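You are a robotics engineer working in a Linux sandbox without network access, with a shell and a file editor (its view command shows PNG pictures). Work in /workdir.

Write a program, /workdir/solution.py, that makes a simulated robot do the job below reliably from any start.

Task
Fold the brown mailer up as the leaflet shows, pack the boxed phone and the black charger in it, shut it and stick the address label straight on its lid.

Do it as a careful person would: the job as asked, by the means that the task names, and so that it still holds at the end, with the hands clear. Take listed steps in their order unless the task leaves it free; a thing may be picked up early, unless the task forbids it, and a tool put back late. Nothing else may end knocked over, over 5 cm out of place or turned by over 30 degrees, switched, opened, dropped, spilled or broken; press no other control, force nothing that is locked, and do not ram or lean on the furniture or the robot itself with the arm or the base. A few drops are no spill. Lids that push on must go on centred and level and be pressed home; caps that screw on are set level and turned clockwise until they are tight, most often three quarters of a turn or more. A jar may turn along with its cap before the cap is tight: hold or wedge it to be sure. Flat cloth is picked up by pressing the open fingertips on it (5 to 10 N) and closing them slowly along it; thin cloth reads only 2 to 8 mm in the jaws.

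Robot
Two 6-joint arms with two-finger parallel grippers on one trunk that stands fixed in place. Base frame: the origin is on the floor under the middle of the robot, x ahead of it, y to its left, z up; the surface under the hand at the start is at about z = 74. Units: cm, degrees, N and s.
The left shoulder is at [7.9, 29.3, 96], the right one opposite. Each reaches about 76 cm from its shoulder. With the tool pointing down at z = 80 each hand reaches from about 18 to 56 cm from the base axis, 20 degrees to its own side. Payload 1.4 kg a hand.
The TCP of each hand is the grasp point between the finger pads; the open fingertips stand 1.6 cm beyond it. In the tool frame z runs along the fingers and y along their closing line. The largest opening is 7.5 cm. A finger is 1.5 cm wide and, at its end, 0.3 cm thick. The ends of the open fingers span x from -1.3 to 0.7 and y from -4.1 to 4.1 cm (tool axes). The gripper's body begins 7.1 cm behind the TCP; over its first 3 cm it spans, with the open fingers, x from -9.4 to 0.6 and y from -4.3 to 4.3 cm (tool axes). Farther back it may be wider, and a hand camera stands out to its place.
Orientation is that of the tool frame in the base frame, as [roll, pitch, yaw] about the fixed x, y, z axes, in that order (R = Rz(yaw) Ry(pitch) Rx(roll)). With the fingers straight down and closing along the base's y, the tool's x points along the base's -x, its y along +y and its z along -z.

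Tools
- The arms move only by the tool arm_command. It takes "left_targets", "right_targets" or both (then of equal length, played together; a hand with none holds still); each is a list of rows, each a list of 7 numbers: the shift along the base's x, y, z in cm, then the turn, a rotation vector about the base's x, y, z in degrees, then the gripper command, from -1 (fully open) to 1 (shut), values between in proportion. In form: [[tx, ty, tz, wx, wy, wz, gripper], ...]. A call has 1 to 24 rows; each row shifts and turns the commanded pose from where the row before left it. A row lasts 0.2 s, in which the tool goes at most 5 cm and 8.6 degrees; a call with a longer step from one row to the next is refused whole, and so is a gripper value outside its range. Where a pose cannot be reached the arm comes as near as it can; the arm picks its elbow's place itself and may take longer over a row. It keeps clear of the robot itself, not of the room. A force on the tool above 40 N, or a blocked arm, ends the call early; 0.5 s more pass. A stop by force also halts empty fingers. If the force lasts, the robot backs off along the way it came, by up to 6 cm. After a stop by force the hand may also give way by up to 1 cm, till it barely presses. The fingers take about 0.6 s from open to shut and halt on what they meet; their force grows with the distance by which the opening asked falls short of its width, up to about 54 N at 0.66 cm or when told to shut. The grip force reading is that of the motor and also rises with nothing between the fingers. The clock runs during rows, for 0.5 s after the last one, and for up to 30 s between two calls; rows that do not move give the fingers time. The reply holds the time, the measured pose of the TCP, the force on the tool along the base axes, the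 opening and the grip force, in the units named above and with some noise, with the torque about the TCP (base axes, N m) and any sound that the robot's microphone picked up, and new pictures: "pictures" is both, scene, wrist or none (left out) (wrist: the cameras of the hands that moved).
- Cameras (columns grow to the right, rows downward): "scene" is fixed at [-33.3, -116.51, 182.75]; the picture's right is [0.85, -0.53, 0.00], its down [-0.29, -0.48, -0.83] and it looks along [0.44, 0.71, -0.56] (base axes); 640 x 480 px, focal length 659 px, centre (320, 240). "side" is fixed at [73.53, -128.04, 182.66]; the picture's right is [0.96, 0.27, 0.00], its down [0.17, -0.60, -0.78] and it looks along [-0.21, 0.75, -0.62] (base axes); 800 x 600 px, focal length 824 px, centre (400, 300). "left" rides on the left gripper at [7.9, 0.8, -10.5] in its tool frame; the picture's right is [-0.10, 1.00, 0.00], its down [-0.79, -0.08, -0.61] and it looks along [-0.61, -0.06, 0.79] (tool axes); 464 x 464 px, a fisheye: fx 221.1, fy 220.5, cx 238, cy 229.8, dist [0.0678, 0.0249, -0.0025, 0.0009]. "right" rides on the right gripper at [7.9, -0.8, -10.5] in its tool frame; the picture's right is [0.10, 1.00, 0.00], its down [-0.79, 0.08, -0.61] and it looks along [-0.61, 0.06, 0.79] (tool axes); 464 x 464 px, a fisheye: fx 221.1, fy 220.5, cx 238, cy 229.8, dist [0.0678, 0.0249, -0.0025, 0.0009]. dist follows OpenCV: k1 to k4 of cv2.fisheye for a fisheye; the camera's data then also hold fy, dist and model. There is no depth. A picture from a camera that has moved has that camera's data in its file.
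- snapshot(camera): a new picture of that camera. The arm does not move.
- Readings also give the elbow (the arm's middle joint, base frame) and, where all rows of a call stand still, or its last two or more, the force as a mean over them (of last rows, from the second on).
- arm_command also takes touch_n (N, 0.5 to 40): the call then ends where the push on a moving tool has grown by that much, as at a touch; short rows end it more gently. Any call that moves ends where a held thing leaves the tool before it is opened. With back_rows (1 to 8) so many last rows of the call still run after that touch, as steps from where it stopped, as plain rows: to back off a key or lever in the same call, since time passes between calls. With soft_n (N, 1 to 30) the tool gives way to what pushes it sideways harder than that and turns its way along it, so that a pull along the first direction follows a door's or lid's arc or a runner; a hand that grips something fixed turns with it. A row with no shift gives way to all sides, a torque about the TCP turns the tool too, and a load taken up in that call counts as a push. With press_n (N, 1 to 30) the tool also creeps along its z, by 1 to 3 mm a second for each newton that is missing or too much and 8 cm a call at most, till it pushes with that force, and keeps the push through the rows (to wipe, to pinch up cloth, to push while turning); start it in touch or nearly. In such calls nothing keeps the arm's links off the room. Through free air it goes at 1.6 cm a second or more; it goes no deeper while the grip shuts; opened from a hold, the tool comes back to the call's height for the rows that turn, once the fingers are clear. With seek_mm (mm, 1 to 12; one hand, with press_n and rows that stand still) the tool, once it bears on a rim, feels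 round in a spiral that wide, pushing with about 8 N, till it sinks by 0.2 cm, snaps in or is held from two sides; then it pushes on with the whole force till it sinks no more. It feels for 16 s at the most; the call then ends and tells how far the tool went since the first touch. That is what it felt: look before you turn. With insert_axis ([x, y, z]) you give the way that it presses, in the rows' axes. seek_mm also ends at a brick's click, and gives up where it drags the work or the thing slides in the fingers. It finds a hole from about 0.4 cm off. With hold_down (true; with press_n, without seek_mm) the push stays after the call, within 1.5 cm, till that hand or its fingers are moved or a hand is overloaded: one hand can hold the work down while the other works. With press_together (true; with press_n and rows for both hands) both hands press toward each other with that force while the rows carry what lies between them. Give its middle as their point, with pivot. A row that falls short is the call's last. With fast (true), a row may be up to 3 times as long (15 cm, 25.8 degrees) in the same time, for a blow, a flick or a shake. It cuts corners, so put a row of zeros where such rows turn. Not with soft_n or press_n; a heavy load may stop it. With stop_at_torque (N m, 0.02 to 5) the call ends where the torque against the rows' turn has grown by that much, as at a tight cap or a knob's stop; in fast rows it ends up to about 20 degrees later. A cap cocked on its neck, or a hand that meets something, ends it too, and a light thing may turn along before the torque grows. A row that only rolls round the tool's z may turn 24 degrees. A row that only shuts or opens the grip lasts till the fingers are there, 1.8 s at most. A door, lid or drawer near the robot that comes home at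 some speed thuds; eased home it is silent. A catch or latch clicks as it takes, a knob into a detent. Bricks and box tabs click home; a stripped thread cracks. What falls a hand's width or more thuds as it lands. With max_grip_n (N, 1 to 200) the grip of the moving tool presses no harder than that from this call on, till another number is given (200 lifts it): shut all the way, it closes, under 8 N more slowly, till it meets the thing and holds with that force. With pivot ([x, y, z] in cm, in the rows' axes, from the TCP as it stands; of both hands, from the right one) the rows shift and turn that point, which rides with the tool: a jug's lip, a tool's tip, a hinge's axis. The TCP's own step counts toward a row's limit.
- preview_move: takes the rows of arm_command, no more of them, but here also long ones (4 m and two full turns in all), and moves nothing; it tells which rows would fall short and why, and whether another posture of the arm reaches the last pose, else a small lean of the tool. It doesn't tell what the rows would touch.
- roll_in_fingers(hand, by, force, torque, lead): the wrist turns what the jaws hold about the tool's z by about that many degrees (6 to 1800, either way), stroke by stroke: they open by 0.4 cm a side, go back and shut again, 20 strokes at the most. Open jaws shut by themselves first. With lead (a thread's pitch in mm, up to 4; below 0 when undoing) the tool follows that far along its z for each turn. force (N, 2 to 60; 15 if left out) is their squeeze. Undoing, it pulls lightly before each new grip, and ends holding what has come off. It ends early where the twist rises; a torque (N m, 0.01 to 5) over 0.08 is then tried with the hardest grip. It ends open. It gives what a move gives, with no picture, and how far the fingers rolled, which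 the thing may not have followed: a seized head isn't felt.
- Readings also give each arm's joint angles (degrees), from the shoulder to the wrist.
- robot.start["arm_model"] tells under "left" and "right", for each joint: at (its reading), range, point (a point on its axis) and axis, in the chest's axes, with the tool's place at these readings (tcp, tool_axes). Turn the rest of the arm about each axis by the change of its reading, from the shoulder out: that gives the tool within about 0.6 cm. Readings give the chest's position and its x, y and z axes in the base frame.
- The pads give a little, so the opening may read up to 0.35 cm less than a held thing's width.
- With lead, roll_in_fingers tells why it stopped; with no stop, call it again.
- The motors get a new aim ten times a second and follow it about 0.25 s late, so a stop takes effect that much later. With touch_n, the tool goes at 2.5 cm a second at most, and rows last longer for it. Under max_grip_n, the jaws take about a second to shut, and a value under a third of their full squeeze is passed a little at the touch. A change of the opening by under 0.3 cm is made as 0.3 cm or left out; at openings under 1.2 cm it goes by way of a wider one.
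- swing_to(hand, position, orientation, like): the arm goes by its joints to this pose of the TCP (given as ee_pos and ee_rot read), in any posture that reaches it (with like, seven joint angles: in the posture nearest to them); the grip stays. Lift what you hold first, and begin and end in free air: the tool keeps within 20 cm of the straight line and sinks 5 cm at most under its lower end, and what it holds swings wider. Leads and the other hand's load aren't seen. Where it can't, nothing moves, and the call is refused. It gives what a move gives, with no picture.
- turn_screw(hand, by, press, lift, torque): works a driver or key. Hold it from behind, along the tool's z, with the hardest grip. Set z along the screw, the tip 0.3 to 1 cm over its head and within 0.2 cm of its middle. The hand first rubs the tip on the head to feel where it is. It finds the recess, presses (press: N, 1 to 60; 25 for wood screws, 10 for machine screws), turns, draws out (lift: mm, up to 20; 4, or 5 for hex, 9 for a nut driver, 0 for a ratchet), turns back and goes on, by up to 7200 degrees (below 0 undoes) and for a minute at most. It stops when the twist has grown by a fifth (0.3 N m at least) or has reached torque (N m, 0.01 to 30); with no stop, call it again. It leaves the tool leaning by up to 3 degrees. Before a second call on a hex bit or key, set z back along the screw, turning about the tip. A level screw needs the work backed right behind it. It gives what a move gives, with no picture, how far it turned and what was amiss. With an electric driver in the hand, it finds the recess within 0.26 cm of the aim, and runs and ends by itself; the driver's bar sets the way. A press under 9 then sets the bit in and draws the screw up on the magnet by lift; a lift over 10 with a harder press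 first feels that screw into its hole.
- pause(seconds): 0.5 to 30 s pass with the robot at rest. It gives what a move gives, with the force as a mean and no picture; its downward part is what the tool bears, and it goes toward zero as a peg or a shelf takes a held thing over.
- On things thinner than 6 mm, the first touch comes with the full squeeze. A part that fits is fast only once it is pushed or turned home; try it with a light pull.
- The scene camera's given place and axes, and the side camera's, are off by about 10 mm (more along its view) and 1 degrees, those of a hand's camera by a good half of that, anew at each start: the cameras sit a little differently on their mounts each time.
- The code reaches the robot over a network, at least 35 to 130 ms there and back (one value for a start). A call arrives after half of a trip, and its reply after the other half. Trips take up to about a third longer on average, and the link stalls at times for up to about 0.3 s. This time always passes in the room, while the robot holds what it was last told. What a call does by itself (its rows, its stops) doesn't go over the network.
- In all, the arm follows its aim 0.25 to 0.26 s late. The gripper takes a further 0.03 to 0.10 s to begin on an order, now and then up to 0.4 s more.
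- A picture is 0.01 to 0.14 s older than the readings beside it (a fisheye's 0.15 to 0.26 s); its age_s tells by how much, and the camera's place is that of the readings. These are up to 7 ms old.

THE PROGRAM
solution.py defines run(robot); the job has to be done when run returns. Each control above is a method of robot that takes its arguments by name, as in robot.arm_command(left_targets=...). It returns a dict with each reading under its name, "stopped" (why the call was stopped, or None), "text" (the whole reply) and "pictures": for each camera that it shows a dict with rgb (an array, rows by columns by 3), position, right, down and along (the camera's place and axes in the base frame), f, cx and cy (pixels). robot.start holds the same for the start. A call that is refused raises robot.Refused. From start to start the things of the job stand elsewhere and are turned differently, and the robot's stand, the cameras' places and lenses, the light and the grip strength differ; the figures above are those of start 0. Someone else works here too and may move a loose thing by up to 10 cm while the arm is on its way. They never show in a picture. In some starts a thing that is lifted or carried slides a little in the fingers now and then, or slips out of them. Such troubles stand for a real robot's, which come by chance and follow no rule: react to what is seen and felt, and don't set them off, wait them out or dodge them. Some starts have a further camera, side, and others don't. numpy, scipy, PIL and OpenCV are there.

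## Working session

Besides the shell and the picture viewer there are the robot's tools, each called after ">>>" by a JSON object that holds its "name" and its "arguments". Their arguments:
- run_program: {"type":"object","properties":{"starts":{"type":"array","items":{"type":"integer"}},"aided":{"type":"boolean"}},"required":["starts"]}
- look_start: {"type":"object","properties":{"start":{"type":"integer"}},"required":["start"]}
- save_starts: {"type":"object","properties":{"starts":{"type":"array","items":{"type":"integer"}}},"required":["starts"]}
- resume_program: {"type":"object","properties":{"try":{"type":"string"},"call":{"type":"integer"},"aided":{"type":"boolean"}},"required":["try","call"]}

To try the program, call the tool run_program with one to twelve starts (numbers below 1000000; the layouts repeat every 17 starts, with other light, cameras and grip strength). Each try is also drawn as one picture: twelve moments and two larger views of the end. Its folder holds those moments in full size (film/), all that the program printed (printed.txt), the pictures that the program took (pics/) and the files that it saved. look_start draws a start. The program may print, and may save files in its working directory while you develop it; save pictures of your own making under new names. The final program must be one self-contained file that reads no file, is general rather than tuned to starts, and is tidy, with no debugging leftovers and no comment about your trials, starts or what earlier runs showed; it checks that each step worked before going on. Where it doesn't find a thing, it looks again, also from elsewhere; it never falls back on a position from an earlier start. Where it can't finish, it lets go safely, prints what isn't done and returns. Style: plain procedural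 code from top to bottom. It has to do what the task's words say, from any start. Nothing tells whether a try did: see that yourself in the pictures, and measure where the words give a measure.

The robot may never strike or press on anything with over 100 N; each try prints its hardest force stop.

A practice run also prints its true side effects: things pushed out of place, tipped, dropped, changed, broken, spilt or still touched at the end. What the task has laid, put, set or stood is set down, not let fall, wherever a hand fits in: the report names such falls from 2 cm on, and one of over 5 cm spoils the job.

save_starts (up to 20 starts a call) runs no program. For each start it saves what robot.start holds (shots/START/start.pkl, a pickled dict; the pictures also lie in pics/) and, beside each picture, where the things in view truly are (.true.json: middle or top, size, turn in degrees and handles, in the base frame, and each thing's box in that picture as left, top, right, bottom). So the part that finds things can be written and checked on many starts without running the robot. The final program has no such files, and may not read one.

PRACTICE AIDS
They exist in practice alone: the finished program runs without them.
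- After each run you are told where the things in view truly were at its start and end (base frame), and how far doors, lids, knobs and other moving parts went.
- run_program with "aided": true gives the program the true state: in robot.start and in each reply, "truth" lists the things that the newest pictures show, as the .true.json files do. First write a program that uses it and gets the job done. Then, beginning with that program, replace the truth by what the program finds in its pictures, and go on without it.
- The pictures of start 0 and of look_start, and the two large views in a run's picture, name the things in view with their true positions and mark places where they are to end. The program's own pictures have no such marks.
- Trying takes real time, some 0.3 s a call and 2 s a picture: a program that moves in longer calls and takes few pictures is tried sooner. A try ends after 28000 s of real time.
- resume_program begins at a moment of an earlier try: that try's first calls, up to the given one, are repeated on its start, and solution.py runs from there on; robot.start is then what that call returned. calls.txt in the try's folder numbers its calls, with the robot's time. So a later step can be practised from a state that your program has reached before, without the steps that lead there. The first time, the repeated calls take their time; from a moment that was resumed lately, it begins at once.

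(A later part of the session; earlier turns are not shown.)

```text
truly, parts that move: brown mailer right inner wall turns from 90 (shut) to 0 (open) degrees: 0 at the start, 0 to 111.2 on the way, 98.5 at the end; brown mailer right wall top turns from 90 (shut) to 0 (open) degrees: 0 at the start, 0 to 98.2 on the way, 80.8 at the end; brown mailer left outer wall turns from 90 (shut) to 0 (open) degrees: -0 at the start, -0.2 to 90.4 on the way, 89.6 at the end; brown mailer right outer wall turns from 90 (shut) to 0 (open) degrees: -0 at the start, -0.5 to 90.4 on the way, 89.6 at the end; brown mailer left wall top turns from 90 (shut) to 0 (open) degrees: 0 at the start, 0 to 98.8 on the way, 80.6 at the end; brown mailer left back ear turns from 90 (shut) to 0 (open) degrees: 0 at the start, 0 to 172 on the way, 89.5 at the end; brown mailer left front ear turns from 90 (shut) to 0 (open) degrees: -0 at the start, -76 to 172.1 on the way, 89.5 at the end; brown mailer back wall turns from 90 (shut) to 0 (open) degrees: -0 at the start, -0.2 to 91.2 on the way, 91.1 at the end
Trouble trying to make room: the charger is not in the fingers
The mailer is packed, shut and labelled.

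start 157: the program ran to its end; ended at 825 s after 489 calls; force stops 0; side effects: none; picture: runs/134_start157/film.png
truly, at the start (base frame, cm): brown mailer middle [25.9, 9.7, 74.1], turned -110.0 degrees; boxed phone middle [54.1, -16.9, 74.8], turned 173.0 degrees; brown mailer inside top [26.3, 9.6, 74.3], turned -110.0 degrees; black charger middle [34.3, -19.4, 75.0], turned 178.0 degrees; address label middle [46.2, 37.6, 81.5], turned -73.0 degrees; brown mailer right back ear middle [29.9, -4.3, 74.1], turned to 0.0 degrees (shut 90.0, open 0.0); brown mailer right lid wing middle [38.3, -6.5, 74.1], turned to 0.0 degrees (shut 90.0, open 0.0); brown mailer right wall top middle [20.3, -6.0, 74.1], turned to 0.0 degrees (shut 90.0, open 0.0); brown mailer right outer wall middle [21.5, -2.6, 74.1], turned to -0.0 degrees (shut 90.0, open 0.0); brown mailer right inner wall middle [19.1, -9.3, 74.1], turned to 0.0 degrees (shut 90.0, open 0.0); brown mailer back wall middle [34.1, 6.8, 74.1], turned to -0.0 degrees (shut 90.0, open 0.0); brown mailer lid middle [42.1, 4.0, 74.1], turned to -0.0 degrees (shut 90.0, open 0.0); brown mailer left outer wall middle [30.3, 22.1, 74.1], turned to -0.0 degrees (shut 90.0, open 0.0); brown mailer left back ear middle [37.9, 18.0, 74.1], turned to 0.0 degrees (shut 90.0, open 0.0); brown mailer left wall top middle [31.5, 25.4, 74.1], turned to 0.0 degrees (shut 90.0, open 0.0); brown mailer left front ear middle [21.9, 23.8, 74.1], turned to -0.0 degrees (shut 90.0, open 0.0)
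truly, at the end (base frame, cm): brown mailer middle [45.0, 2.2, 74.1], turned -130.0 degrees; boxed phone middle [45.9, 2.2, 75.1], turned -130.0 degrees; black charger middle [44.6, 1.9, 77.0], turned -131.0 degrees; address label middle [44.5, 1.6, 80.6], turned -131.0 degrees; label feeder middle [49.8, 38.7, 77.7], turned -73.0 degrees; brown mailer left front ear middle [48.8, 11.5, 77.3], turned to 89.5 degrees (shut 90.0, open 0.0); brown mailer left wall top middle [51.1, 9.6, 80.7], turned to 81.0 degrees (shut 90.0, open 0.0); key mat middle [36.9, -54.5, 78.7], turned -90.0 degrees; front cover middle [39.8, -54.5, 78.2], turned -90.0 degrees; inner frame middle [39.7, -54.5, 78.1], turned -90.0 degrees; brown mailer right wall top middle [39.0, -5.1, 80.7], turned to 81.5 degrees (shut 90.0, open 0.0); phone body middle [39.8, -54.5, 77.4], turned -90.0 degrees; new display middle [42.8, -54.5, 77.9], turned -90.0 degrees; brown mailer right back ear middle [41.2, -7.0, 77.2], turned to 89.5 degrees (shut 90.0, open 0.0); brown mailer front wall middle [40.9, 5.7, 77.4], turned to 89.3 degrees (shut 90.0, open 0.0); brown mailer left outer wall middle [51.3, 9.8, 77.4], turned to 89.6 degrees (shut 90.0, open 0.0)
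truly, parts that move: brown mailer right back ear turns from 90 (shut) to 0 (open) degrees: 0 at the start, 0 to 172 on the way, 89.5 at the end; brown mailer right lid wing turns from 90 (shut) to 0 (open) degrees: 0 at the start, 0 to 172 on the way, 93.3 at the end; brown mailer right wall top turns from 90 (shut) to 0 (open) degrees: 0 at the start, 0 to 98.1 on the way, 81.5 at the end; brown mailer right outer wall turns from 90 (shut) to 0 (open) degrees: -0 at the start, -0.7 to 90.4 on the way, 89.6 at the end; brown mailer right inner wall turns from 90 (shut) to 0 (open) degrees: 0 at the start, 0 to 107.4 on the way, 97.8 at the end; brown mailer back wall turns from 90 (shut) to 0 (open) degrees: -0 at the start, -0.2 to 91.2 on the way, 91.1 at the end; brown mailer lid turns from 90 (shut) to 0 (open) degrees: -0 at the start, -0.8 to 91.5 on the way, 91.4 at the end; brown mailer left outer wall turns from 90 (shut) to 0 (open) degrees: -0 at the start, -0.8 to 90.4 on the way, 89.6 at the end
Trouble trying to pack the charger: the charger is not in the fingers
The mailer is packed, shut and labelled.

start 160: the program ran to its end; ended at 843 s after 468 calls; force stops 0; side effects: none; picture: runs/134_start160/film.png
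truly, at the start (base frame, cm): brown mailer middle [28.9, 8.1, 74.1], turned -71.0 degrees; boxed phone middle [52.7, -14.1, 74.8], turned 10.0 degrees; brown mailer inside top [29.3, 8.3, 74.3], turned -71.0 degrees; black charger middle [28.2, -22.0, 75.0], turned 24.0 degrees; address label middle [35.3, 43.9, 81.5], turned -55.0 degrees; brown mailer right wall top middle [34.3, -7.7, 74.1], turned to 0.0 degrees (shut 90.0, open 0.0); brown mailer right inner wall middle [35.5, -11.0, 74.1], turned to 0.0 degrees (shut 90.0, open 0.0); brown mailer left back ear middle [33.1, 22.1, 74.1], turned to 0.0 degrees (shut 90.0, open 0.0); brown mailer right outer wall middle [33.2, -4.3, 74.1], turned to -0.0 degrees (shut 90.0, open 0.0); brown mailer left lid wing middle [41.5, 24.2, 74.1], turned to 0.0 degrees (shut 90.0, open 0.0); brown mailer right front ear middle [24.7, -5.9, 74.1], turned to -0.0 degrees (shut 90.0, open 0.0); brown mailer back wall middle [37.1, 10.9, 74.1], turned to -0.0 degrees (shut 90.0, open 0.0); brown mailer left outer wall middle [24.7, 20.5, 74.1], turned to -0.0 degrees (shut 90.0, open 0.0); brown mailer right back ear middle [40.8, -0.3, 74.1], turned to 0.0 degrees (shut 90.0, open 0.0); brown mailer left wall top middle [23.5, 23.9, 74.1], turned to 0.0 degrees (shut 90.0, open 0.0); brown mailer lid middle [45.1, 13.7, 74.1], turned to -0.0 degrees (shut 90.0, open 0.0)
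truly, at the end (base frame, cm): brown mailer middle [45.3, 3.2, 74.1], turned -129.0 degrees; boxed phone middle [46.2, 3.2, 75.1], turned 52.0 degrees; brown mailer inside top [45.7, 2.9, 74.3], turned -129.0 degrees; black charger middle [46.0, 3.6, 77.0], turned 50.0 degrees; address label middle [44.4, 2.5, 80.6], turned -128.0 degrees; label feeder middle [38.3, 46.0, 77.7], turned -55.0 degrees; brown mailer left front ear middle [49.0, 12.5, 77.3], turned to 89.5 degrees (shut 90.0, open 0.0); brown mailer left wall top middle [51.4, 10.5, 80.7], turned to 80.7 degrees (shut 90.0, open 0.0); key mat middle [36.9, -54.5, 78.7], turned -90.0 degrees; front cover middle [39.8, -54.5, 78.2], turned -90.0 degrees; brown mailer right wall top middle [39.3, -4.2, 80.7], turned to 81.7 degrees (shut 90.0, open 0.0); inner frame middle [39.7, -54.5, 78.1], turned -90.0 degrees; brown mailer front wall middle [41.1, 6.6, 77.4], turned to 89.3 degrees (shut 90.0, open 0.0); new display middle [42.8, -54.5, 77.9], turned -90.0 degrees; phone body middle [39.8, -54.5, 77.4], turned -90.0 degrees; brown mailer right back ear middle [41.6, -6.1, 77.2], turned to 89.5 degrees (shut 90.0, open 0.0)
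truly, parts that move: brown mailer right wall top turns from 90 (shut) to 0 (open) degrees: 0 at the start, -0.3 to 98.4 on the way, 81.7 at the end; brown mailer right inner wall turns from 90 (shut) to 0 (open) degrees: 0 at the start, -0.2 to 110.3 on the way, 97.6 at the end; brown mailer left back ear turns from 90 (shut) to 0 (open) degrees: 0 at the start, 0 to 172 on the way, 89.5 at the end; brown mailer right outer wall turns from 90 (shut) to 0 (open) degrees: -0 at the start, -1.2 to 90.4 on the way, 89.6 at the end; brown mailer left lid wing turns from 90 (shut) to 0 (open) degrees: 0 at the start, 0 to 172 on the way, 92.5 at the end; brown mailer right front ear turns from 90 (shut) to 0 (open) degrees: -0 at the start, -76.5 to 172 on the way, 89.9 at the end; brown mailer back wall turns from 90 (shut) to 0 (open) degrees: -0 at the start, -0.8 to 91.2 on the way, 91.1 at the end; brown mailer left outer wall turns from 90 (shut) to 0 (open) degrees: -0 at the start, -0.6 to 90.4 on the way, 89.6 at the end
The mailer is packed, shut and labelled.

start 161: the program ran to its end; ended at 827 s after 456 calls; force stops 0; side effects: none; picture: runs/134_start161/film.png
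truly, at the start (base frame, cm): brown mailer middle [47.0, -0.7, 74.1], turned -114.0 degrees; boxed phone middle [48.9, -31.3, 74.8], turned 134.0 degrees; brown mailer inside top [47.4, -0.9, 74.3], turned -114.0 degrees; black charger middle [36.2, -33.8, 75.0], turned -5.0 degrees; address label middle [57.0, 34.0, 81.5], turned -124.0 degrees; brown mailer front wall middle [39.1, 2.8, 74.1], turned to 0.0 degrees (shut 90.0, open 0.0); brown mailer left front ear middle [44.1, 13.6, 74.1], turned to -0.0 degrees (shut 90.0, open 0.0); brown mailer right front ear middle [34.3, -8.0, 74.1], turned to -0.0 degrees (shut 90.0, open 0.0); brown mailer left outer wall middle [52.4, 11.2, 74.1], turned to -0.0 degrees (shut 90.0, open 0.0); brown mailer right outer wall middle [41.6, -12.6, 74.1], turned to -0.0 degrees (shut 90.0, open 0.0); brown mailer left wall top middle [53.9, 14.5, 74.1], turned to 0.0 degrees (shut 90.0, open 0.0); brown mailer right wall top middle [40.1, -15.9, 74.1], turned to 0.0 degrees (shut 90.0, open 0.0); brown mailer back wall middle [54.9, -4.3, 74.1], turned to -0.0 degrees (shut 90.0, open 0.0); brown mailer left inner wall middle [55.3, 17.7, 74.1], turned to 0.0 degrees (shut 90.0, open 0.0); brown mailer right inner wall middle [38.6, -19.1, 74.1], turned to 0.0 degrees (shut 90.0, open 0.0); brown mailer left back ear middle [59.6, 6.6, 74.1], turned to 0.0 degrees (shut 90.0, open 0.0)
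truly, at the end (base frame, cm): brown mailer middle [43.2, 3.4, 74.1], turned -136.0 degrees; boxed phone middle [44.0, 3.3, 75.1], turned -137.0 degrees; brown mailer inside top [43.5, 3.1, 74.3], turned -136.0 degrees; black charger middle [44.3, 4.4, 77.0], turned 43.0 degrees; address label middle [42.7, 3.0, 80.6], turned -132.0 degrees; brown mailer left front ear middle [47.9, 12.2, 77.3], turned to 89.5 degrees (shut 90.0, open 0.0); brown mailer left wall top middle [50.0, 10.1, 80.7], turned to 81.0 degrees (shut 90.0, open 0.0); brown mailer front wall middle [39.4, 7.3, 77.4], turned to 89.3 degrees (shut 90.0, open 0.0); brown mailer tuck flap middle [39.6, 7.1, 77.3], turned to 88.2 degrees (shut 90.0, open 0.0); brown mailer right wall top middle [36.4, -3.2, 80.7], turned to 80.5 degrees (shut 90.0, open 0.0); label feeder middle [60.1, 32.0, 77.7], turned -124.0 degrees; brown mailer left lid wing middle [49.5, 9.3, 78.0], turned to 92.6 degrees (shut 90.0, open 0.0); brown mailer left outer wall middle [50.3, 10.3, 77.4], turned to 89.6 degrees (shut 90.0, open 0.0); brown mailer left inner wall middle [49.8, 9.8, 77.6], turned to 98.3 degrees (shut 90.0, open 0.0); brown mailer right outer wall middle [36.2, -3.5, 77.4], turned to 89.6 degrees (shut 90.0, open 0.0); brown mailer lid middle [43.2, 3.4, 80.4], turned to 91.4 degrees (shut 90.0, open 0.0)
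truly, parts that move: brown mailer front wall turns from 90 (shut) to 0 (open) degrees: 0 at the start, 0 to 160.8 on the way, 89.3 at the end; brown mailer left front ear turns from 90 (shut) to 0 (open) degrees: -0 at the start, -76.5 to 172.1 on the way, 89.5 at the end; brown mailer right front ear turns from 90 (shut) to 0 (open) degrees: -0 at the start, -76.5 to 172.1 on the way, 89.5 at the end; brown mailer left outer wall turns from 90 (shut) to 0 (open) degrees: -0 at the start, -0.2 to 90.4 on the way, 89.6 at the end; brown mailer right outer wall turns from 90 (shut) to 0 (open) degrees: -0 at the start, -0.2 to 90.4 on the way, 89.6 at the end; brown mailer left wall top turns from 90 (shut) to 0 (open) degrees: 0 at the start, 0 to 98.9 on the way, 81 at the end; brown mailer right wall top turns from 90 (shut) to 0 (open) degrees: 0 at the start, 0 to 98 on the way, 80.5 at the end; brown mailer back wall turns from 90 (shut) to 0 (open) degrees: -0 at the start, -0 to 91.2 on the way, 91.1 at the end
The mailer is packed, shut and labelled.

start 164: the program ran to its end; ended at 784 s after 461 calls; force stops 0; side effects: none; picture: runs/134_start164/film.png
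truly, at the start (base frame, cm): brown mailer middle [45.9, 8.8, 74.1], turned -107.0 degrees; boxed phone middle [67.7, -13.9, 74.8], turned -147.0 degrees; brown mailer inside top [46.3, 8.7, 74.3], turned -107.0 degrees; black charger middle [52.8, -20.3, 75.0], turned -20.0 degrees; address label middle [57.2, 43.9, 81.5], turned -72.0 degrees; brown mailer front wall middle [37.7, 11.3, 74.1], turned to 0.0 degrees (shut 90.0, open 0.0); brown mailer left front ear middle [41.2, 22.6, 74.1], turned to -0.0 degrees (shut 90.0, open 0.0); brown mailer left outer wall middle [49.7, 21.3, 74.1], turned to -0.0 degrees (shut 90.0, open 0.0); brown mailer right front ear middle [34.3, -0.1, 74.1], turned to -0.0 degrees (shut 90.0, open 0.0); brown mailer left wall top middle [50.8, 24.8, 74.1], turned to 0.0 degrees (shut 90.0, open 0.0); brown mailer left inner wall middle [51.8, 28.2, 74.1], turned to 0.0 degrees (shut 90.0, open 0.0); brown mailer right outer wall middle [42.1, -3.7, 74.1], turned to -0.0 degrees (shut 90.0, open 0.0); brown mailer back wall middle [54.2, 6.3, 74.1], turned to -0.0 degrees (shut 90.0, open 0.0); brown mailer left back ear middle [57.5, 17.7, 74.1], turned to 0.0 degrees (shut 90.0, open 0.0); key mat middle [51.9, -54.5, 78.7], turned -90.0 degrees; inner frame middle [54.7, -54.5, 78.1], turned -90.0 degrees
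truly, at the end (base frame, cm): brown mailer middle [44.1, 3.7, 74.1], turned -128.0 degrees; boxed phone middle [44.7, 3.7, 75.1], turned -129.0 degrees; brown mailer inside top [44.4, 3.4, 74.3], turned -128.0 degrees; black charger middle [44.7, 4.3, 77.0], turned 49.0 degrees; address label middle [43.6, 3.0, 80.6], turned -129.0 degrees; brown mailer left front ear middle [47.7, 13.0, 77.3], turned to 89.5 degrees (shut 90.0, open 0.0); brown mailer left wall top middle [50.0, 11.1, 80.7], turned to 80.9 degrees (shut 90.0, open 0.0); brown mailer right wall top middle [38.2, -3.8, 80.7], turned to 82.1 degrees (shut 90.0, open 0.0); brown mailer front wall middle [39.9, 7.1, 77.4], turned to 89.3 degrees (shut 90.0, open 0.0); brown mailer left outer wall middle [50.2, 11.4, 77.4], turned to 89.6 degrees (shut 90.0, open 0.0); brown mailer left lid wing middle [49.6, 10.3, 78.0], turned to 92.4 degrees (shut 90.0, open 0.0); brown mailer left inner wall middle [49.8, 10.8, 77.6], turned to 98.3 degrees (shut 90.0, open 0.0); brown mailer tuck flap middle [40.1, 6.9, 77.3], turned to 88.1 degrees (shut 90.0, open 0.0); brown mailer right back ear middle [40.5, -5.6, 77.2], turned to 89.5 degrees (shut 90.0, open 0.0); brown mailer right outer wall middle [38.0, -4.0, 77.4], turned to 89.6 degrees (shut 90.0, open 0.0); brown mailer right inner wall middle [38.4, -3.5, 77.5], turned to 97.2 degrees (shut 90.0, open 0.0)
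truly, parts that move: brown mailer front wall turns from 90 (shut) to 0 (open) degrees: 0 at the start, 0 to 160.7 on the way, 89.3 at the end; brown mailer left front ear turns from 90 (shut) to 0 (open) degrees: -0 at the start, -76.4 to 172.1 on the way, 89.5 at the end; brown mailer left outer wall turns from 90 (shut) to 0 (open) degrees: -0 at the start, -0.1 to 90.4 on the way, 89.6 at the end; brown mailer right front ear turns from 90 (shut) to 0 (open) degrees: -0 at the start, -76.4 to 172 on the way, 89.5 at the end; brown mailer left wall top turns from 90 (shut) to 0 (open) degrees: 0 at the start, 0 to 98.9 on the way, 80.9 at the end; brown mailer left inner wall turns from 90 (shut) to 0 (open) degrees: 0 at the start, 0 to 107.2 on the way, 98.3 at the end; brown mailer right outer wall turns from 90 (shut) to 0 (open) degrees: -0 at the start, -0.9 to 90.4 on the way, 89.6 at the end; brown mailer back wall turns from 90 (shut) to 0 (open) degrees: -0 at the start, -0.1 to 91.2 on the way, 91.1 at the end
The mailer is packed, shut and labelled.

start 165: the program ran to its end; ended at 911 s after 483 calls; force stops 0; side effects: none; picture: runs/134_start165/film.png
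truly, at the start (base frame, cm): brown mailer middle [25.9, 6.7, 74.1], turned -105.0 degrees; boxed phone middle [37.3, -20.5, 74.8], turned 160.0 degrees; brown mailer inside top [26.3, 6.6, 74.3], turned -105.0 degrees; black charger middle [22.3, -23.7, 75.0], turned 88.0 degrees; address label middle [40.1, 47.1, 81.5], turned -98.0 degrees; brown mailer right back ear middle [31.1, -7.0, 74.1], turned to 0.0 degrees (shut 90.0, open 0.0); brown mailer right lid wing middle [39.6, -8.4, 74.1], turned to 0.0 degrees (shut 90.0, open 0.0); brown mailer right outer wall middle [22.6, -6.0, 74.1], turned to -0.0 degrees (shut 90.0, open 0.0); brown mailer right wall top middle [21.6, -9.4, 74.1], turned to 0.0 degrees (shut 90.0, open 0.0); brown mailer right inner wall middle [20.7, -12.8, 74.1], turned to 0.0 degrees (shut 90.0, open 0.0); brown mailer back wall middle [34.3, 4.5, 74.1], turned to -0.0 degrees (shut 90.0, open 0.0); brown mailer lid middle [42.5, 2.3, 74.1], turned to -0.0 degrees (shut 90.0, open 0.0); brown mailer left outer wall middle [29.3, 19.4, 74.1], turned to -0.0 degrees (shut 90.0, open 0.0); brown mailer left back ear middle [37.2, 16.0, 74.1], turned to 0.0 degrees (shut 90.0, open 0.0); brown mailer left wall top middle [30.2, 22.8, 74.1], turned to 0.0 degrees (shut 90.0, open 0.0); brown mailer right front ear middle [14.6, -2.6, 74.1], turned to -0.0 degrees (shut 90.0, open 0.0)
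truly, at the end (base frame, cm): brown mailer middle [44.5, 2.8, 74.1], turned -128.0 degrees; boxed phone middle [45.4, 2.2, 75.1], turned -128.0 degrees; brown mailer inside top [44.8, 2.5, 74.3], turned -128.0 degrees; black charger middle [45.0, 3.0, 77.0], turned 49.0 degrees; address label middle [43.9, 1.9, 80.7], turned -129.0 degrees; label feeder middle [43.7, 46.6, 77.7], turned -98.0 degrees; brown mailer left front ear middle [48.0, 12.1, 77.3], turned to 89.5 degrees (shut 90.0, open 0.0); brown mailer left wall top middle [50.4, 10.3, 80.7], turned to 80.4 degrees (shut 90.0, open 0.0); key mat middle [36.9, -54.5, 78.7], turned -90.0 degrees; front cover middle [39.8, -54.5, 78.2], turned -90.0 degrees; inner frame middle [39.8, -54.5, 78.1], turned -90.0 degrees; brown mailer right wall top middle [38.6, -4.7, 80.7], turned to 82.8 degrees (shut 90.0, open 0.0); new display middle [42.8, -54.5, 77.9], turned -90.0 degrees; phone body middle [39.8, -54.5, 77.4], turned -90.0 degrees; brown mailer right back ear middle [40.9, -6.5, 77.2], turned to 89.5 degrees (shut 90.0, open 0.0); brown mailer left outer wall middle [50.6, 10.5, 77.4], turned to 89.6 degrees (shut 90.0, open 0.0)
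truly, parts that move: brown mailer right back ear turns from 90 (shut) to 0 (open) degrees: 0 at the start, -0.1 to 172 on the way, 89.5 at the end; brown mailer right lid wing turns from 90 (shut) to 0 (open) degrees: 0 at the start, 0 to 172 on the way, 94.6 at the end; brown mailer right outer wall turns from 90 (shut) to 0 (open) degrees: -0 at the start, -0.9 to 90.4 on the way, 89.6 at the end; brown mailer right wall top turns from 90 (shut) to 0 (open) degrees: 0 at the start, 0 to 98.4 on the way, 82.8 at the end; brown mailer right inner wall turns from 90 (shut) to 0 (open) degrees: 0 at the start, 0 to 101.2 on the way, 96.5 at the end; brown mailer back wall turns from 90 (shut) to 0 (open) degrees: -0 at the start, -0.1 to 91.2 on the way, 91.1 at the end; brown mailer lid turns from 90 (shut) to 0 (open) degrees: -0 at the start, -2.7 to 91.5 on the way, 91.5 at the end; brown mailer left outer wall turns from 90 (shut) to 0 (open) degrees: -0 at the start, -0.1 to 90.4 on the way, 89.6 at the end
The mailer is packed, shut and labelled.

start 166: the program ran to its end; ended at 894 s after 486 calls; force stops 1, the hardest at 40 N; side effects: none; picture: runs/134_start166/film.png
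truly, at the start (base frame, cm): brown mailer middle [29.6, -7.1, 74.1], turned -85.0 degrees; boxed phone middle [49.1, -35.3, 74.8], turned -171.0 degrees; brown mailer inside top [30.0, -7.1, 74.3], turned -85.0 degrees; black charger middle [31.2, -38.1, 75.0], turned 99.0 degrees; address label middle [50.2, 29.7, 81.5], turned -76.0 degrees; brown mailer left outer wall middle [28.4, 5.9, 74.1], turned to -0.0 degrees (shut 90.0, open 0.0); brown mailer right inner wall middle [31.5, -27.2, 74.1], turned to 0.0 degrees (shut 90.0, open 0.0); brown mailer left wall top middle [28.1, 9.5, 74.1], turned to 0.0 degrees (shut 90.0, open 0.0); brown mailer right wall top middle [31.2, -23.7, 74.1], turned to 0.0 degrees (shut 90.0, open 0.0); brown mailer left front ear middle [20.1, 3.9, 74.1], turned to -0.0 degrees (shut 90.0, open 0.0); brown mailer left inner wall middle [27.8, 13.0, 74.1], turned to 0.0 degrees (shut 90.0, open 0.0); brown mailer right outer wall middle [30.9, -20.2, 74.1], turned to -0.0 degrees (shut 90.0, open 0.0); brown mailer left back ear middle [37.0, 5.5, 74.1], turned to 0.0 degrees (shut 90.0, open 0.0); brown mailer right back ear middle [39.2, -18.1, 74.1], turned to 0.0 degrees (shut 90.0, open 0.0); brown mailer right front ear middle [22.3, -19.7, 74.1], turned to -0.0 degrees (shut 90.0, open 0.0); brown mailer front wall middle [21.1, -7.9, 74.1], turned to -0.0 degrees (shut 90.0, open 0.0)
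truly, at the end (base frame, cm): brown mailer middle [45.1, 2.0, 74.1], turned -128.0 degrees; boxed phone middle [45.9, 1.9, 75.1], turned -129.0 degrees; brown mailer inside top [45.4, 1.8, 74.3], turned -128.0 degrees; black charger middle [45.8, 3.0, 77.0], turned 51.0 degrees; address label middle [44.6, 1.7, 80.6], turned -127.0 degrees; label feeder middle [53.8, 30.7, 77.7], turned -75.0 degrees; brown mailer right wall top middle [39.3, -5.5, 80.7], turned to 81.1 degrees (shut 90.0, open 0.0); brown mailer left front ear middle [48.6, 11.4, 77.3], turned to 89.5 degrees (shut 90.0, open 0.0); brown mailer right back ear middle [41.6, -7.3, 77.2], turned to 89.5 degrees (shut 90.0, open 0.0); brown mailer left wall top middle [51.0, 9.5, 80.7], turned to 80.3 degrees (shut 90.0, open 0.0); brown mailer right outer wall middle [39.0, -5.8, 77.4], turned to 89.6 degrees (shut 90.0, open 0.0); brown mailer right inner wall middle [39.5, -5.2, 77.6], turned to 98.2 degrees (shut 90.0, open 0.0); brown mailer right lid wing middle [39.9, -4.9, 78.0], turned to 91.8 degrees (shut 90.0, open 0.0); brown mailer left outer wall middle [51.2, 9.8, 77.4], turned to 89.7 degrees (shut 90.0, open 0.0); brown mailer left lid wing middle [50.5, 8.7, 78.0], turned to 92.0 degrees (shut 90.0, open 0.0); brown mailer left inner wall middle [50.7, 9.2, 77.6], turned to 98.9 degrees (shut 90.0, open 0.0)
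truly, parts that move: brown mailer left outer wall turns from 90 (shut) to 0 (open) degrees: -0 at the start, -1.2 to 90.4 on the way, 89.7 at the end; brown mailer right inner wall turns from 90 (shut) to 0 (open) degrees: 0 at the start, 0 to 111.7 on the way, 98.2 at the end; brown mailer left wall top turns from 90 (shut) to 0 (open) degrees: 0 at the start, 0 to 99 on the way, 80.3 at the end; brown mailer right wall top turns from 90 (shut) to 0 (open) degrees: 0 at the start, 0 to 97.6 on the way, 81.1 at the end; brown mailer left front ear turns from 90 (shut) to 0 (open) degrees: -0 at the start, -75.5 to 172.1 on the way, 89.5 at the end; brown mailer left inner wall turns from 90 (shut) to 0 (open) degrees: 0 at the start, 0 to 110.5 on the way, 98.9 at the end; brown mailer right outer wall turns from 90 (shut) to 0 (open) degrees: -0 at the start, -0.8 to 90.4 on the way, 89.6 at the end; brown mailer left back ear turns from 90 (shut) to 0 (open) degrees: 0 at the start, 0 to 172 on the way, 89.5 at the end
Trouble trying to fold the front wall: stopped in row 1 (right hand): the force on the tool passed its limit at 40 N (the readings are from after the stop); the commanded pose is now the measured one
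Trouble trying to pack the charger: the charger is not in the fingers
The mailer is packed, shut and labelled.

start 167: the program ran to its end; ended at 827 s after 470 calls; force stops 0; side effects: none; picture: runs/134_start167/film.png
truly, at the start (base frame, cm): brown mailer middle [43.2, 16.4, 74.1], turned -66.0 degrees; boxed phone middle [59.5, -8.5, 74.8], turned -133.0 degrees; brown mailer inside top [43.6, 16.6, 74.3], turned -66.0 degrees; black charger middle [43.8, -17.0, 75.0], turned -5.0 degrees; address label middle [36.5, 49.3, 81.5], turned -97.0 degrees; brown mailer right front ear middle [40.3, 2.1, 74.1], turned to -0.0 degrees (shut 90.0, open 0.0); brown mailer left front ear middle [30.6, 23.7, 74.1], turned to -0.0 degrees (shut 90.0, open 0.0); brown mailer left outer wall middle [37.8, 28.3, 74.1], turned to -0.0 degrees (shut 90.0, open 0.0); brown mailer left wall top middle [36.4, 31.6, 74.1], turned to 0.0 degrees (shut 90.0, open 0.0); brown mailer front wall middle [35.4, 12.9, 74.1], turned to 0.0 degrees (shut 90.0, open 0.0); brown mailer left inner wall middle [34.9, 34.8, 74.1], turned to 0.0 degrees (shut 90.0, open 0.0); brown mailer left back ear middle [46.1, 30.7, 74.1], turned to 0.0 degrees (shut 90.0, open 0.0); brown mailer right outer wall middle [48.6, 4.5, 74.1], turned to -0.0 degrees (shut 90.0, open 0.0); brown mailer right wall top middle [50.1, 1.2, 74.1], turned to 0.0 degrees (shut 90.0, open 0.0); brown mailer right inner wall middle [51.5, -2.0, 74.1], turned to 0.0 degrees (shut 90.0, open 0.0); brown mailer back wall middle [51.1, 20.0, 74.1], turned to -0.0 degrees (shut 90.0, open 0.0)
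truly, at the end (base frame, cm): brown mailer middle [44.2, 2.6, 74.1], turned -129.0 degrees; boxed phone middle [45.0, 2.6, 75.1], turned -129.0 degrees; brown mailer inside top [44.5, 2.4, 74.3], turned -129.0 degrees; black charger middle [44.9, 2.9, 77.0], turned 50.0 degrees; address label middle [43.6, 1.7, 80.6], turned -128.0 degrees; label feeder middle [40.1, 48.8, 77.7], turned -97.0 degrees; key mat middle [46.9, -49.5, 78.7], turned -90.0 degrees; inner frame middle [49.8, -49.5, 78.1], turned -90.0 degrees; brown mailer left front ear middle [47.7, 11.9, 77.3], turned to 89.5 degrees (shut 90.0, open 0.0); brown mailer left wall top middle [50.1, 10.0, 80.7], turned to 80.8 degrees (shut 90.0, open 0.0); front cover middle [49.8, -49.5, 78.2], turned -90.0 degrees; phone body middle [49.8, -49.5, 77.4], turned -90.0 degrees; brown mailer right wall top middle [38.2, -4.8, 80.7], turned to 81.2 degrees (shut 90.0, open 0.0); brown mailer right back ear middle [40.5, -6.7, 77.2], turned to 89.5 degrees (shut 90.0, open 0.0); brown mailer left outer wall middle [50.3, 10.3, 77.4], turned to 89.6 degrees (shut 90.0, open 0.0); brown mailer front wall middle [39.9, 6.0, 77.4], turned to 89.3 degrees (shut 90.0, open 0.0)
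truly, parts that move: brown mailer right front ear turns from 90 (shut) to 0 (open) degrees: -0 at the start, -75.6 to 172.1 on the way, 89.5 at the end; brown mailer left front ear turns from 90 (shut) to 0 (open) degrees: -0 at the start, -75.6 to 172.1 on the way, 89.5 at the end; brown mailer left outer wall turns from 90 (shut) to 0 (open) degrees: -0 at the start, -0.3 to 90.4 on the way, 89.6 at the end; brown mailer left wall top turns from 90 (shut) to 0 (open) degrees: 0 at the start, 0 to 97.7 on the way, 80.8 at the end; brown mailer front wall turns from 90 (shut) to 0 (open) degrees: 0 at the start, 0 to 160.5 on the way, 89.3 at the end; brown mailer left inner wall turns from 90 (shut) to 0 (open) degrees: 0 at the start, 0 to 107.5 on the way, 98.5 at the end; brown mailer left back ear turns from 90 (shut) to 0 (open) degrees: 0 at the start, 0 to 172 on the way, 89.5 at the end; brown mailer right outer wall turns from 90 (shut) to 0 (open) degrees: -0 at the start, -0.9 to 90.4 on the way, 89.6 at the end
The mailer is packed, shut and labelled.

start 168: the program ran to its end; ended at 909 s after 473 calls; force stops 0; side effects: none; picture: runs/134_start168/film.png
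truly, at the start (base frame, cm): brown mailer middle [33.0, 4.4, 74.1], turned -82.0 degrees; boxed phone middle [38.9, -33.0, 74.8], turned 105.0 degrees; brown mailer inside top [33.4, 4.5, 74.3], turned -82.0 degrees; black charger middle [48.0, -11.4, 75.0], turned 57.0 degrees; address label middle [44.2, 27.0, 81.5], turned -80.0 degrees; brown mailer right outer wall middle [34.8, -8.5, 74.1], turned to -0.0 degrees (shut 90.0, open 0.0); brown mailer right wall top middle [35.3, -12.1, 74.1], turned to 0.0 degrees (shut 90.0, open 0.0); brown mailer right front ear middle [26.2, -8.5, 74.1], turned to -0.0 degrees (shut 90.0, open 0.0); brown mailer right inner wall middle [35.7, -15.6, 74.1], turned to 0.0 degrees (shut 90.0, open 0.0); brown mailer left outer wall middle [31.2, 17.4, 74.1], turned to -0.0 degrees (shut 90.0, open 0.0); brown mailer left front ear middle [22.9, 15.0, 74.1], turned to -0.0 degrees (shut 90.0, open 0.0); brown mailer front wall middle [24.4, 3.3, 74.1], turned to 0.0 degrees (shut 90.0, open 0.0); brown mailer left wall top middle [30.7, 21.0, 74.1], turned to 0.0 degrees (shut 90.0, open 0.0); brown mailer left back ear middle [39.8, 17.4, 74.1], turned to 0.0 degrees (shut 90.0, open 0.0); brown mailer back wall middle [41.6, 5.6, 74.1], turned to -0.0 degrees (shut 90.0, open 0.0); brown mailer right back ear middle [43.0, -6.2, 74.1], turned to 0.0 degrees (shut 90.0, open 0.0)
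truly, at the end (base frame, cm): brown mailer middle [43.1, -1.9, 74.1], turned -130.0 degrees; boxed phone middle [43.8, -2.2, 75.1], turned 50.0 degrees; black charger middle [44.0, -1.7, 77.0], turned 51.0 degrees; address label middle [42.5, -2.4, 80.6], turned -129.0 degrees; label feeder middle [47.9, 27.7, 77.7], turned -80.0 degrees; brown mailer right wall top middle [37.0, -9.2, 80.7], turned to 80.9 degrees (shut 90.0, open 0.0); brown mailer right outer wall middle [36.8, -9.4, 77.4], turned to 89.6 degrees (shut 90.0, open 0.0); brown mailer right inner wall middle [37.2, -8.9, 77.6], turned to 98.4 degrees (shut 90.0, open 0.0); brown mailer right front ear middle [34.7, -7.2, 77.3], turned to 89.5 degrees (shut 90.0, open 0.0); brown mailer left front ear middle [46.9, 7.4, 77.3], turned to 89.5 degrees (shut 90.0, open 0.0); brown mailer left wall top middle [49.2, 5.4, 80.7], turned to 80.2 degrees (shut 90.0, open 0.0); brown mailer left outer wall middle [49.4, 5.7, 77.4], turned to 89.7 degrees (shut 90.0, open 0.0); brown mailer left inner wall middle [49.0, 5.1, 77.6], turned to 99.1 degrees (shut 90.0, open 0.0); brown mailer left lid wing middle [48.8, 4.6, 78.0], turned to 91.9 degrees (shut 90.0, open 0.0); brown mailer back wall middle [47.2, -5.3, 77.4], turned to 91.1 degrees (shut 90.0, open 0.0); brown mailer lid middle [43.1, -1.9, 80.4], turned to 91.5 degrees (shut 90.0, open 0.0)
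truly, parts that move: brown mailer right outer wall turns from 90 (shut) to 0 (open) degrees: -0 at the start, -1 to 90.4 on the way, 89.6 at the end; brown mailer right wall top turns from 90 (shut) to 0 (open) degrees: 0 at the start, -0.1 to 97.7 on the way, 80.9 at the end; brown mailer right front ear turns from 90 (shut) to 0 (open) degrees: -0 at the start, -75.5 to 172.1 on the way, 89.5 at the end; brown mailer right inner wall turns from 90 (shut) to 0 (open) degrees: 0 at the start, 0 to 111.1 on the way, 98.4 at the end; brown mailer left outer wall turns from 90 (shut) to 0 (open) degrees: -0 at the start, -0.1 to 90.4 on the way, 89.7 at the end; brown mailer left front ear turns from 90 (shut) to 0 (open) degrees: -0 at the start, -75.5 to 172.1 on the way, 89.5 at the end; brown mailer front wall turns from 90 (shut) to 0 (open) degrees: 0 at the start, 0 to 160.5 on the way, 89.3 at the end; brown mailer left wall top turns from 90 (shut) to 0 (open) degrees: 0 at the start, 0 to 98.8 on the way, 80.2 at the end
The mailer is packed, shut and labelled.

start 169: the program ran to its end; ended at 782 s after 443 calls; force stops 0; side effects: none; picture: runs/134_start169/film.png
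truly, at the start (base frame, cm): brown mailer middle [44.3, 3.3, 74.1], turned -122.0 degrees; boxed phone middle [48.5, -34.2, 74.8], turned 123.0 degrees; brown mailer inside top [44.7, 3.1, 74.3], turned -122.0 degrees; black charger middle [35.8, -31.0, 75.0], turned 94.0 degrees; address label middle [36.1, 35.8, 81.5], turned -96.0 degrees; brown mailer right inner wall middle [33.5, -13.7, 74.1], turned to 0.0 degrees (shut 90.0, open 0.0); brown mailer right wall top middle [35.4, -10.8, 74.1], turned to 0.0 degrees (shut 90.0, open 0.0); brown mailer front wall middle [37.0, 8.0, 74.1], turned to 0.0 degrees (shut 90.0, open 0.0); brown mailer right outer wall middle [37.3, -7.7, 74.1], turned to -0.0 degrees (shut 90.0, open 0.0); brown mailer right back ear middle [45.2, -11.3, 74.1], turned to 0.0 degrees (shut 90.0, open 0.0); brown mailer right front ear middle [30.8, -2.1, 74.1], turned to -0.0 degrees (shut 90.0, open 0.0); brown mailer left front ear middle [43.5, 17.9, 74.1], turned to -0.0 degrees (shut 90.0, open 0.0); brown mailer right lid wing middle [52.9, -15.2, 74.1], turned to 0.0 degrees (shut 90.0, open 0.0); brown mailer left outer wall middle [51.3, 14.4, 74.1], turned to -0.0 degrees (shut 90.0, open 0.0); brown mailer back wall middle [51.6, -1.3, 74.1], turned to -0.0 degrees (shut 90.0, open 0.0); brown mailer left wall top middle [53.3, 17.4, 74.1], turned to 0.0 degrees (shut 90.0, open 0.0)
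truly, at the end (base frame, cm): brown mailer middle [42.8, 3.7, 74.1], turned -113.0 degrees; boxed phone middle [43.7, 4.0, 75.1], turned -114.0 degrees; black charger middle [43.6, 4.9, 77.0], turned 65.0 degrees; address label middle [42.7, 2.4, 80.7], turned -112.0 degrees; label feeder middle [39.8, 35.5, 77.7], turned -96.0 degrees; brown mailer left wall top middle [46.6, 12.4, 80.7], turned to 80.4 degrees (shut 90.0, open 0.0); brown mailer left front ear middle [43.8, 13.6, 77.3], turned to 89.5 degrees (shut 90.0, open 0.0); brown mailer left outer wall middle [46.7, 12.7, 77.4], turned to 89.6 degrees (shut 90.0, open 0.0); brown mailer left inner wall middle [46.4, 12.1, 77.6], turned to 98.8 degrees (shut 90.0, open 0.0); brown mailer left lid wing middle [46.4, 11.5, 78.0], turned to 91.7 degrees (shut 90.0, open 0.0); brown mailer right wall top middle [39.1, -5.1, 80.7], turned to 81.7 degrees (shut 90.0, open 0.0); brown mailer right back ear middle [41.8, -6.2, 77.2], turned to 89.5 degrees (shut 90.0, open 0.0); brown mailer right outer wall middle [38.9, -5.4, 77.4], turned to 89.6 degrees (shut 90.0, open 0.0); brown mailer right inner wall middle [39.2, -4.7, 77.6], turned to 97.6 degrees (shut 90.0, open 0.0); brown mailer right lid wing middle [39.5, -4.3, 78.0], turned to 91.9 degrees (shut 90.0, open 0.0); brown mailer front wall middle [37.8, 5.8, 77.4], turned to 89.3 degrees (shut 90.0, open 0.0)
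truly, parts that move: brown mailer right inner wall turns from 90 (shut) to 0 (open) degrees: 0 at the start, 0 to 109.2 on the way, 97.6 at the end; brown mailer right wall top turns from 90 (shut) to 0 (open) degrees: 0 at the start, -0.1 to 99 on the way, 81.7 at the end; brown mailer front wall turns from 90 (shut) to 0 (open) degrees: 0 at the start, 0 to 160.9 on the way, 89.3 at the end; brown mailer right outer wall turns from 90 (shut) to 0 (open) degrees: -0 at the start, -0.8 to 90.4 on the way, 89.6 at the end; brown mailer right back ear turns from 90 (shut) to 0 (open) degrees: 0 at the start, 0 to 172 on the way, 89.5 at the end; brown mailer right front ear turns from 90 (shut) to 0 (open) degrees: -0 at the start, -77 to 172.1 on the way, 89.5 at the end; brown mailer left front ear turns from 90 (shut) to 0 (open) degrees: -0 at the start, -77 to 172.1 on the way, 89.5 at the end; brown mailer right lid wing turns from 90 (shut) to 0 (open) degrees: 0 at the start, 0 to 172 on the way, 91.9 at the end
The mailer is packed, shut and labelled.
```

```bash
cd /workdir; cmp solution.py tmp/built_134.py && echo same; ls runs/134_start166 runs/134_start166/film; head -5 runs/134_start166/calls.txt | cut -c1-250; grep -n -i 'stop' runs/134_start166/calls.txt | cut -c1-300 | head
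```

```text
same
runs/134_start166:
calls.txt
film
film.png
pics
printed.txt
solution.py

runs/134_start166/film:
00_0s.png
01_43s.png
02_71s.png
03_109s.png
04_152s.png
05_213s.png
06_266s.png
07_370s.png
08_514s.png
09_686s.png
10_768s.png
11_894s.png
1 2.2 s arm_command
2 2.3 s snapshot
3 2.5 s snapshot
4 4.1 s arm_command
5 4.2 s snapshot
```

View /workdir/runs/134_start161/film.png

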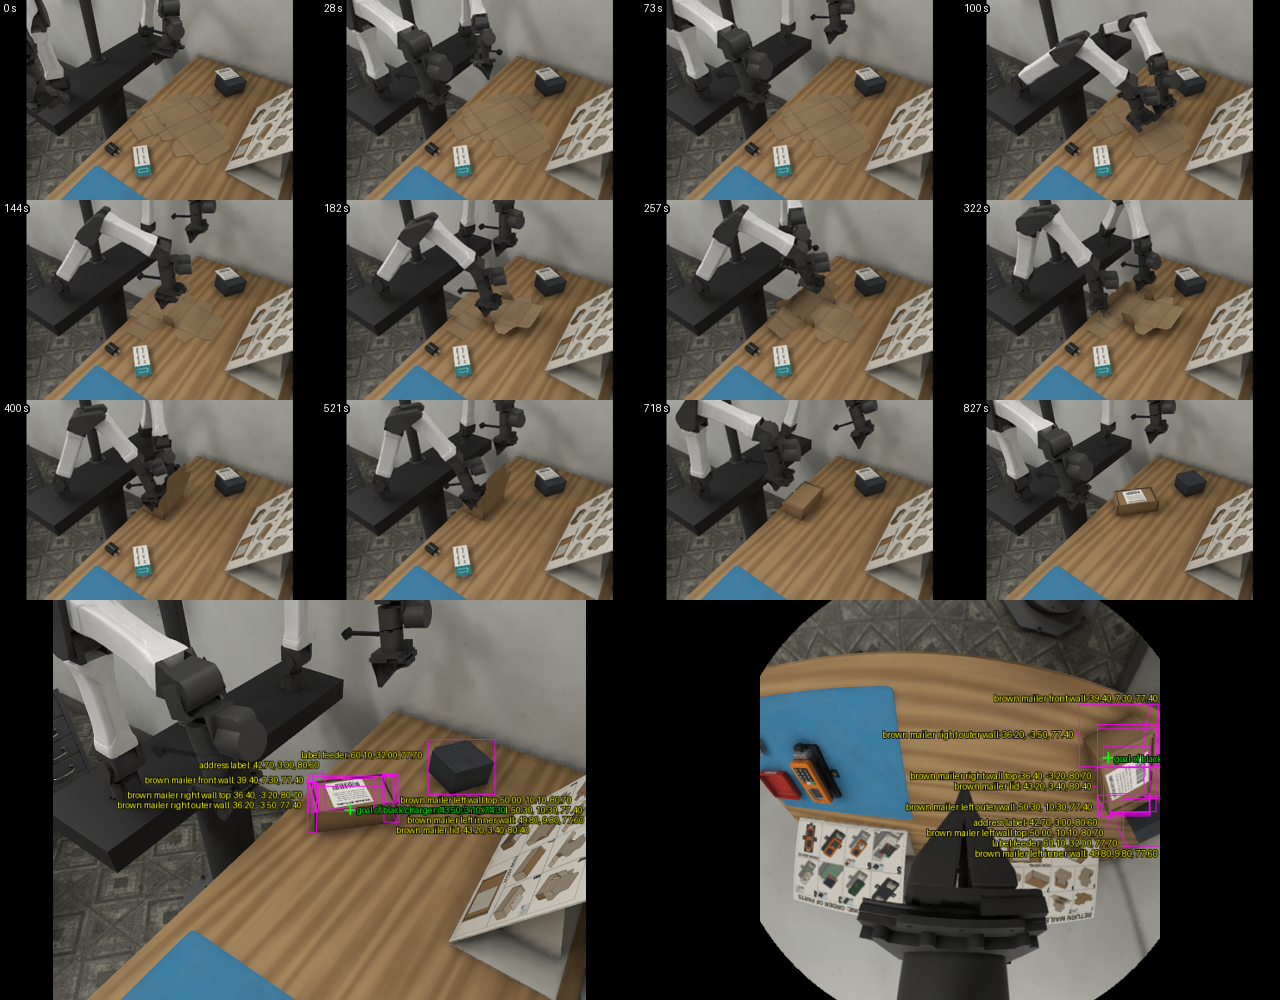

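```bash
cd /workdir; ls; ls src; wc -l solution.py src/*; cmp solution.py tmp/built_134.py && echo same; for s in 155 157 166; do echo == $s; cat runs/134_start$s/printed.txt; ls runs/134_start$s; done
```

```text
__pycache__
build.py
dev.py
dry.py
harness.py
kin.py
lib.py
pics
resume_from
runs
shots
solution.py
src
start0
steps.py
tmp
__pycache__
p1_math.py
p2_arm.py
p3_see.py
p3b_find.py
p4_calib.py
p5_survey.py
p6_handle.py
p7_fold.py
p8_pack.py
p8b_label.py
p9_main.py
   1928 solution.py
      0 src/__pycache__
     74 src/p1_math.py
    206 src/p2_arm.py
    274 src/p3_see.py
    101 src/p3b_find.py
    127 src/p4_calib.py
    118 src/p5_survey.py
    237 src/p6_handle.py
    369 src/p7_fold.py
    160 src/p8_pack.py
    181 src/p8b_label.py
     91 src/p9_main.py
   3866 total
same
== 155
Trouble trying to make room: the charger is not in the fingers
The mailer is packed, shut and labelled.
calls.txt
film
film.png
pics
printed.txt
solution.py
== 157
Trouble trying to pack the charger: the charger is not in the fingers
The mailer is packed, shut and labelled.
calls.txt
film
film.png
pics
printed.txt
solution.py
== 166
Trouble trying to fold the front wall: stopped in row 1 (right hand): the force on the tool passed its limit at 40 N (the readings are from after the stop); the commanded pose is now the measured one
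Trouble trying to pack the charger: the charger is not in the fingers
The mailer is packed, shut and labelled.
calls.txt
film
film.png
pics
printed.txt
solution.pywc: src/__pycache__: Is a directory
```

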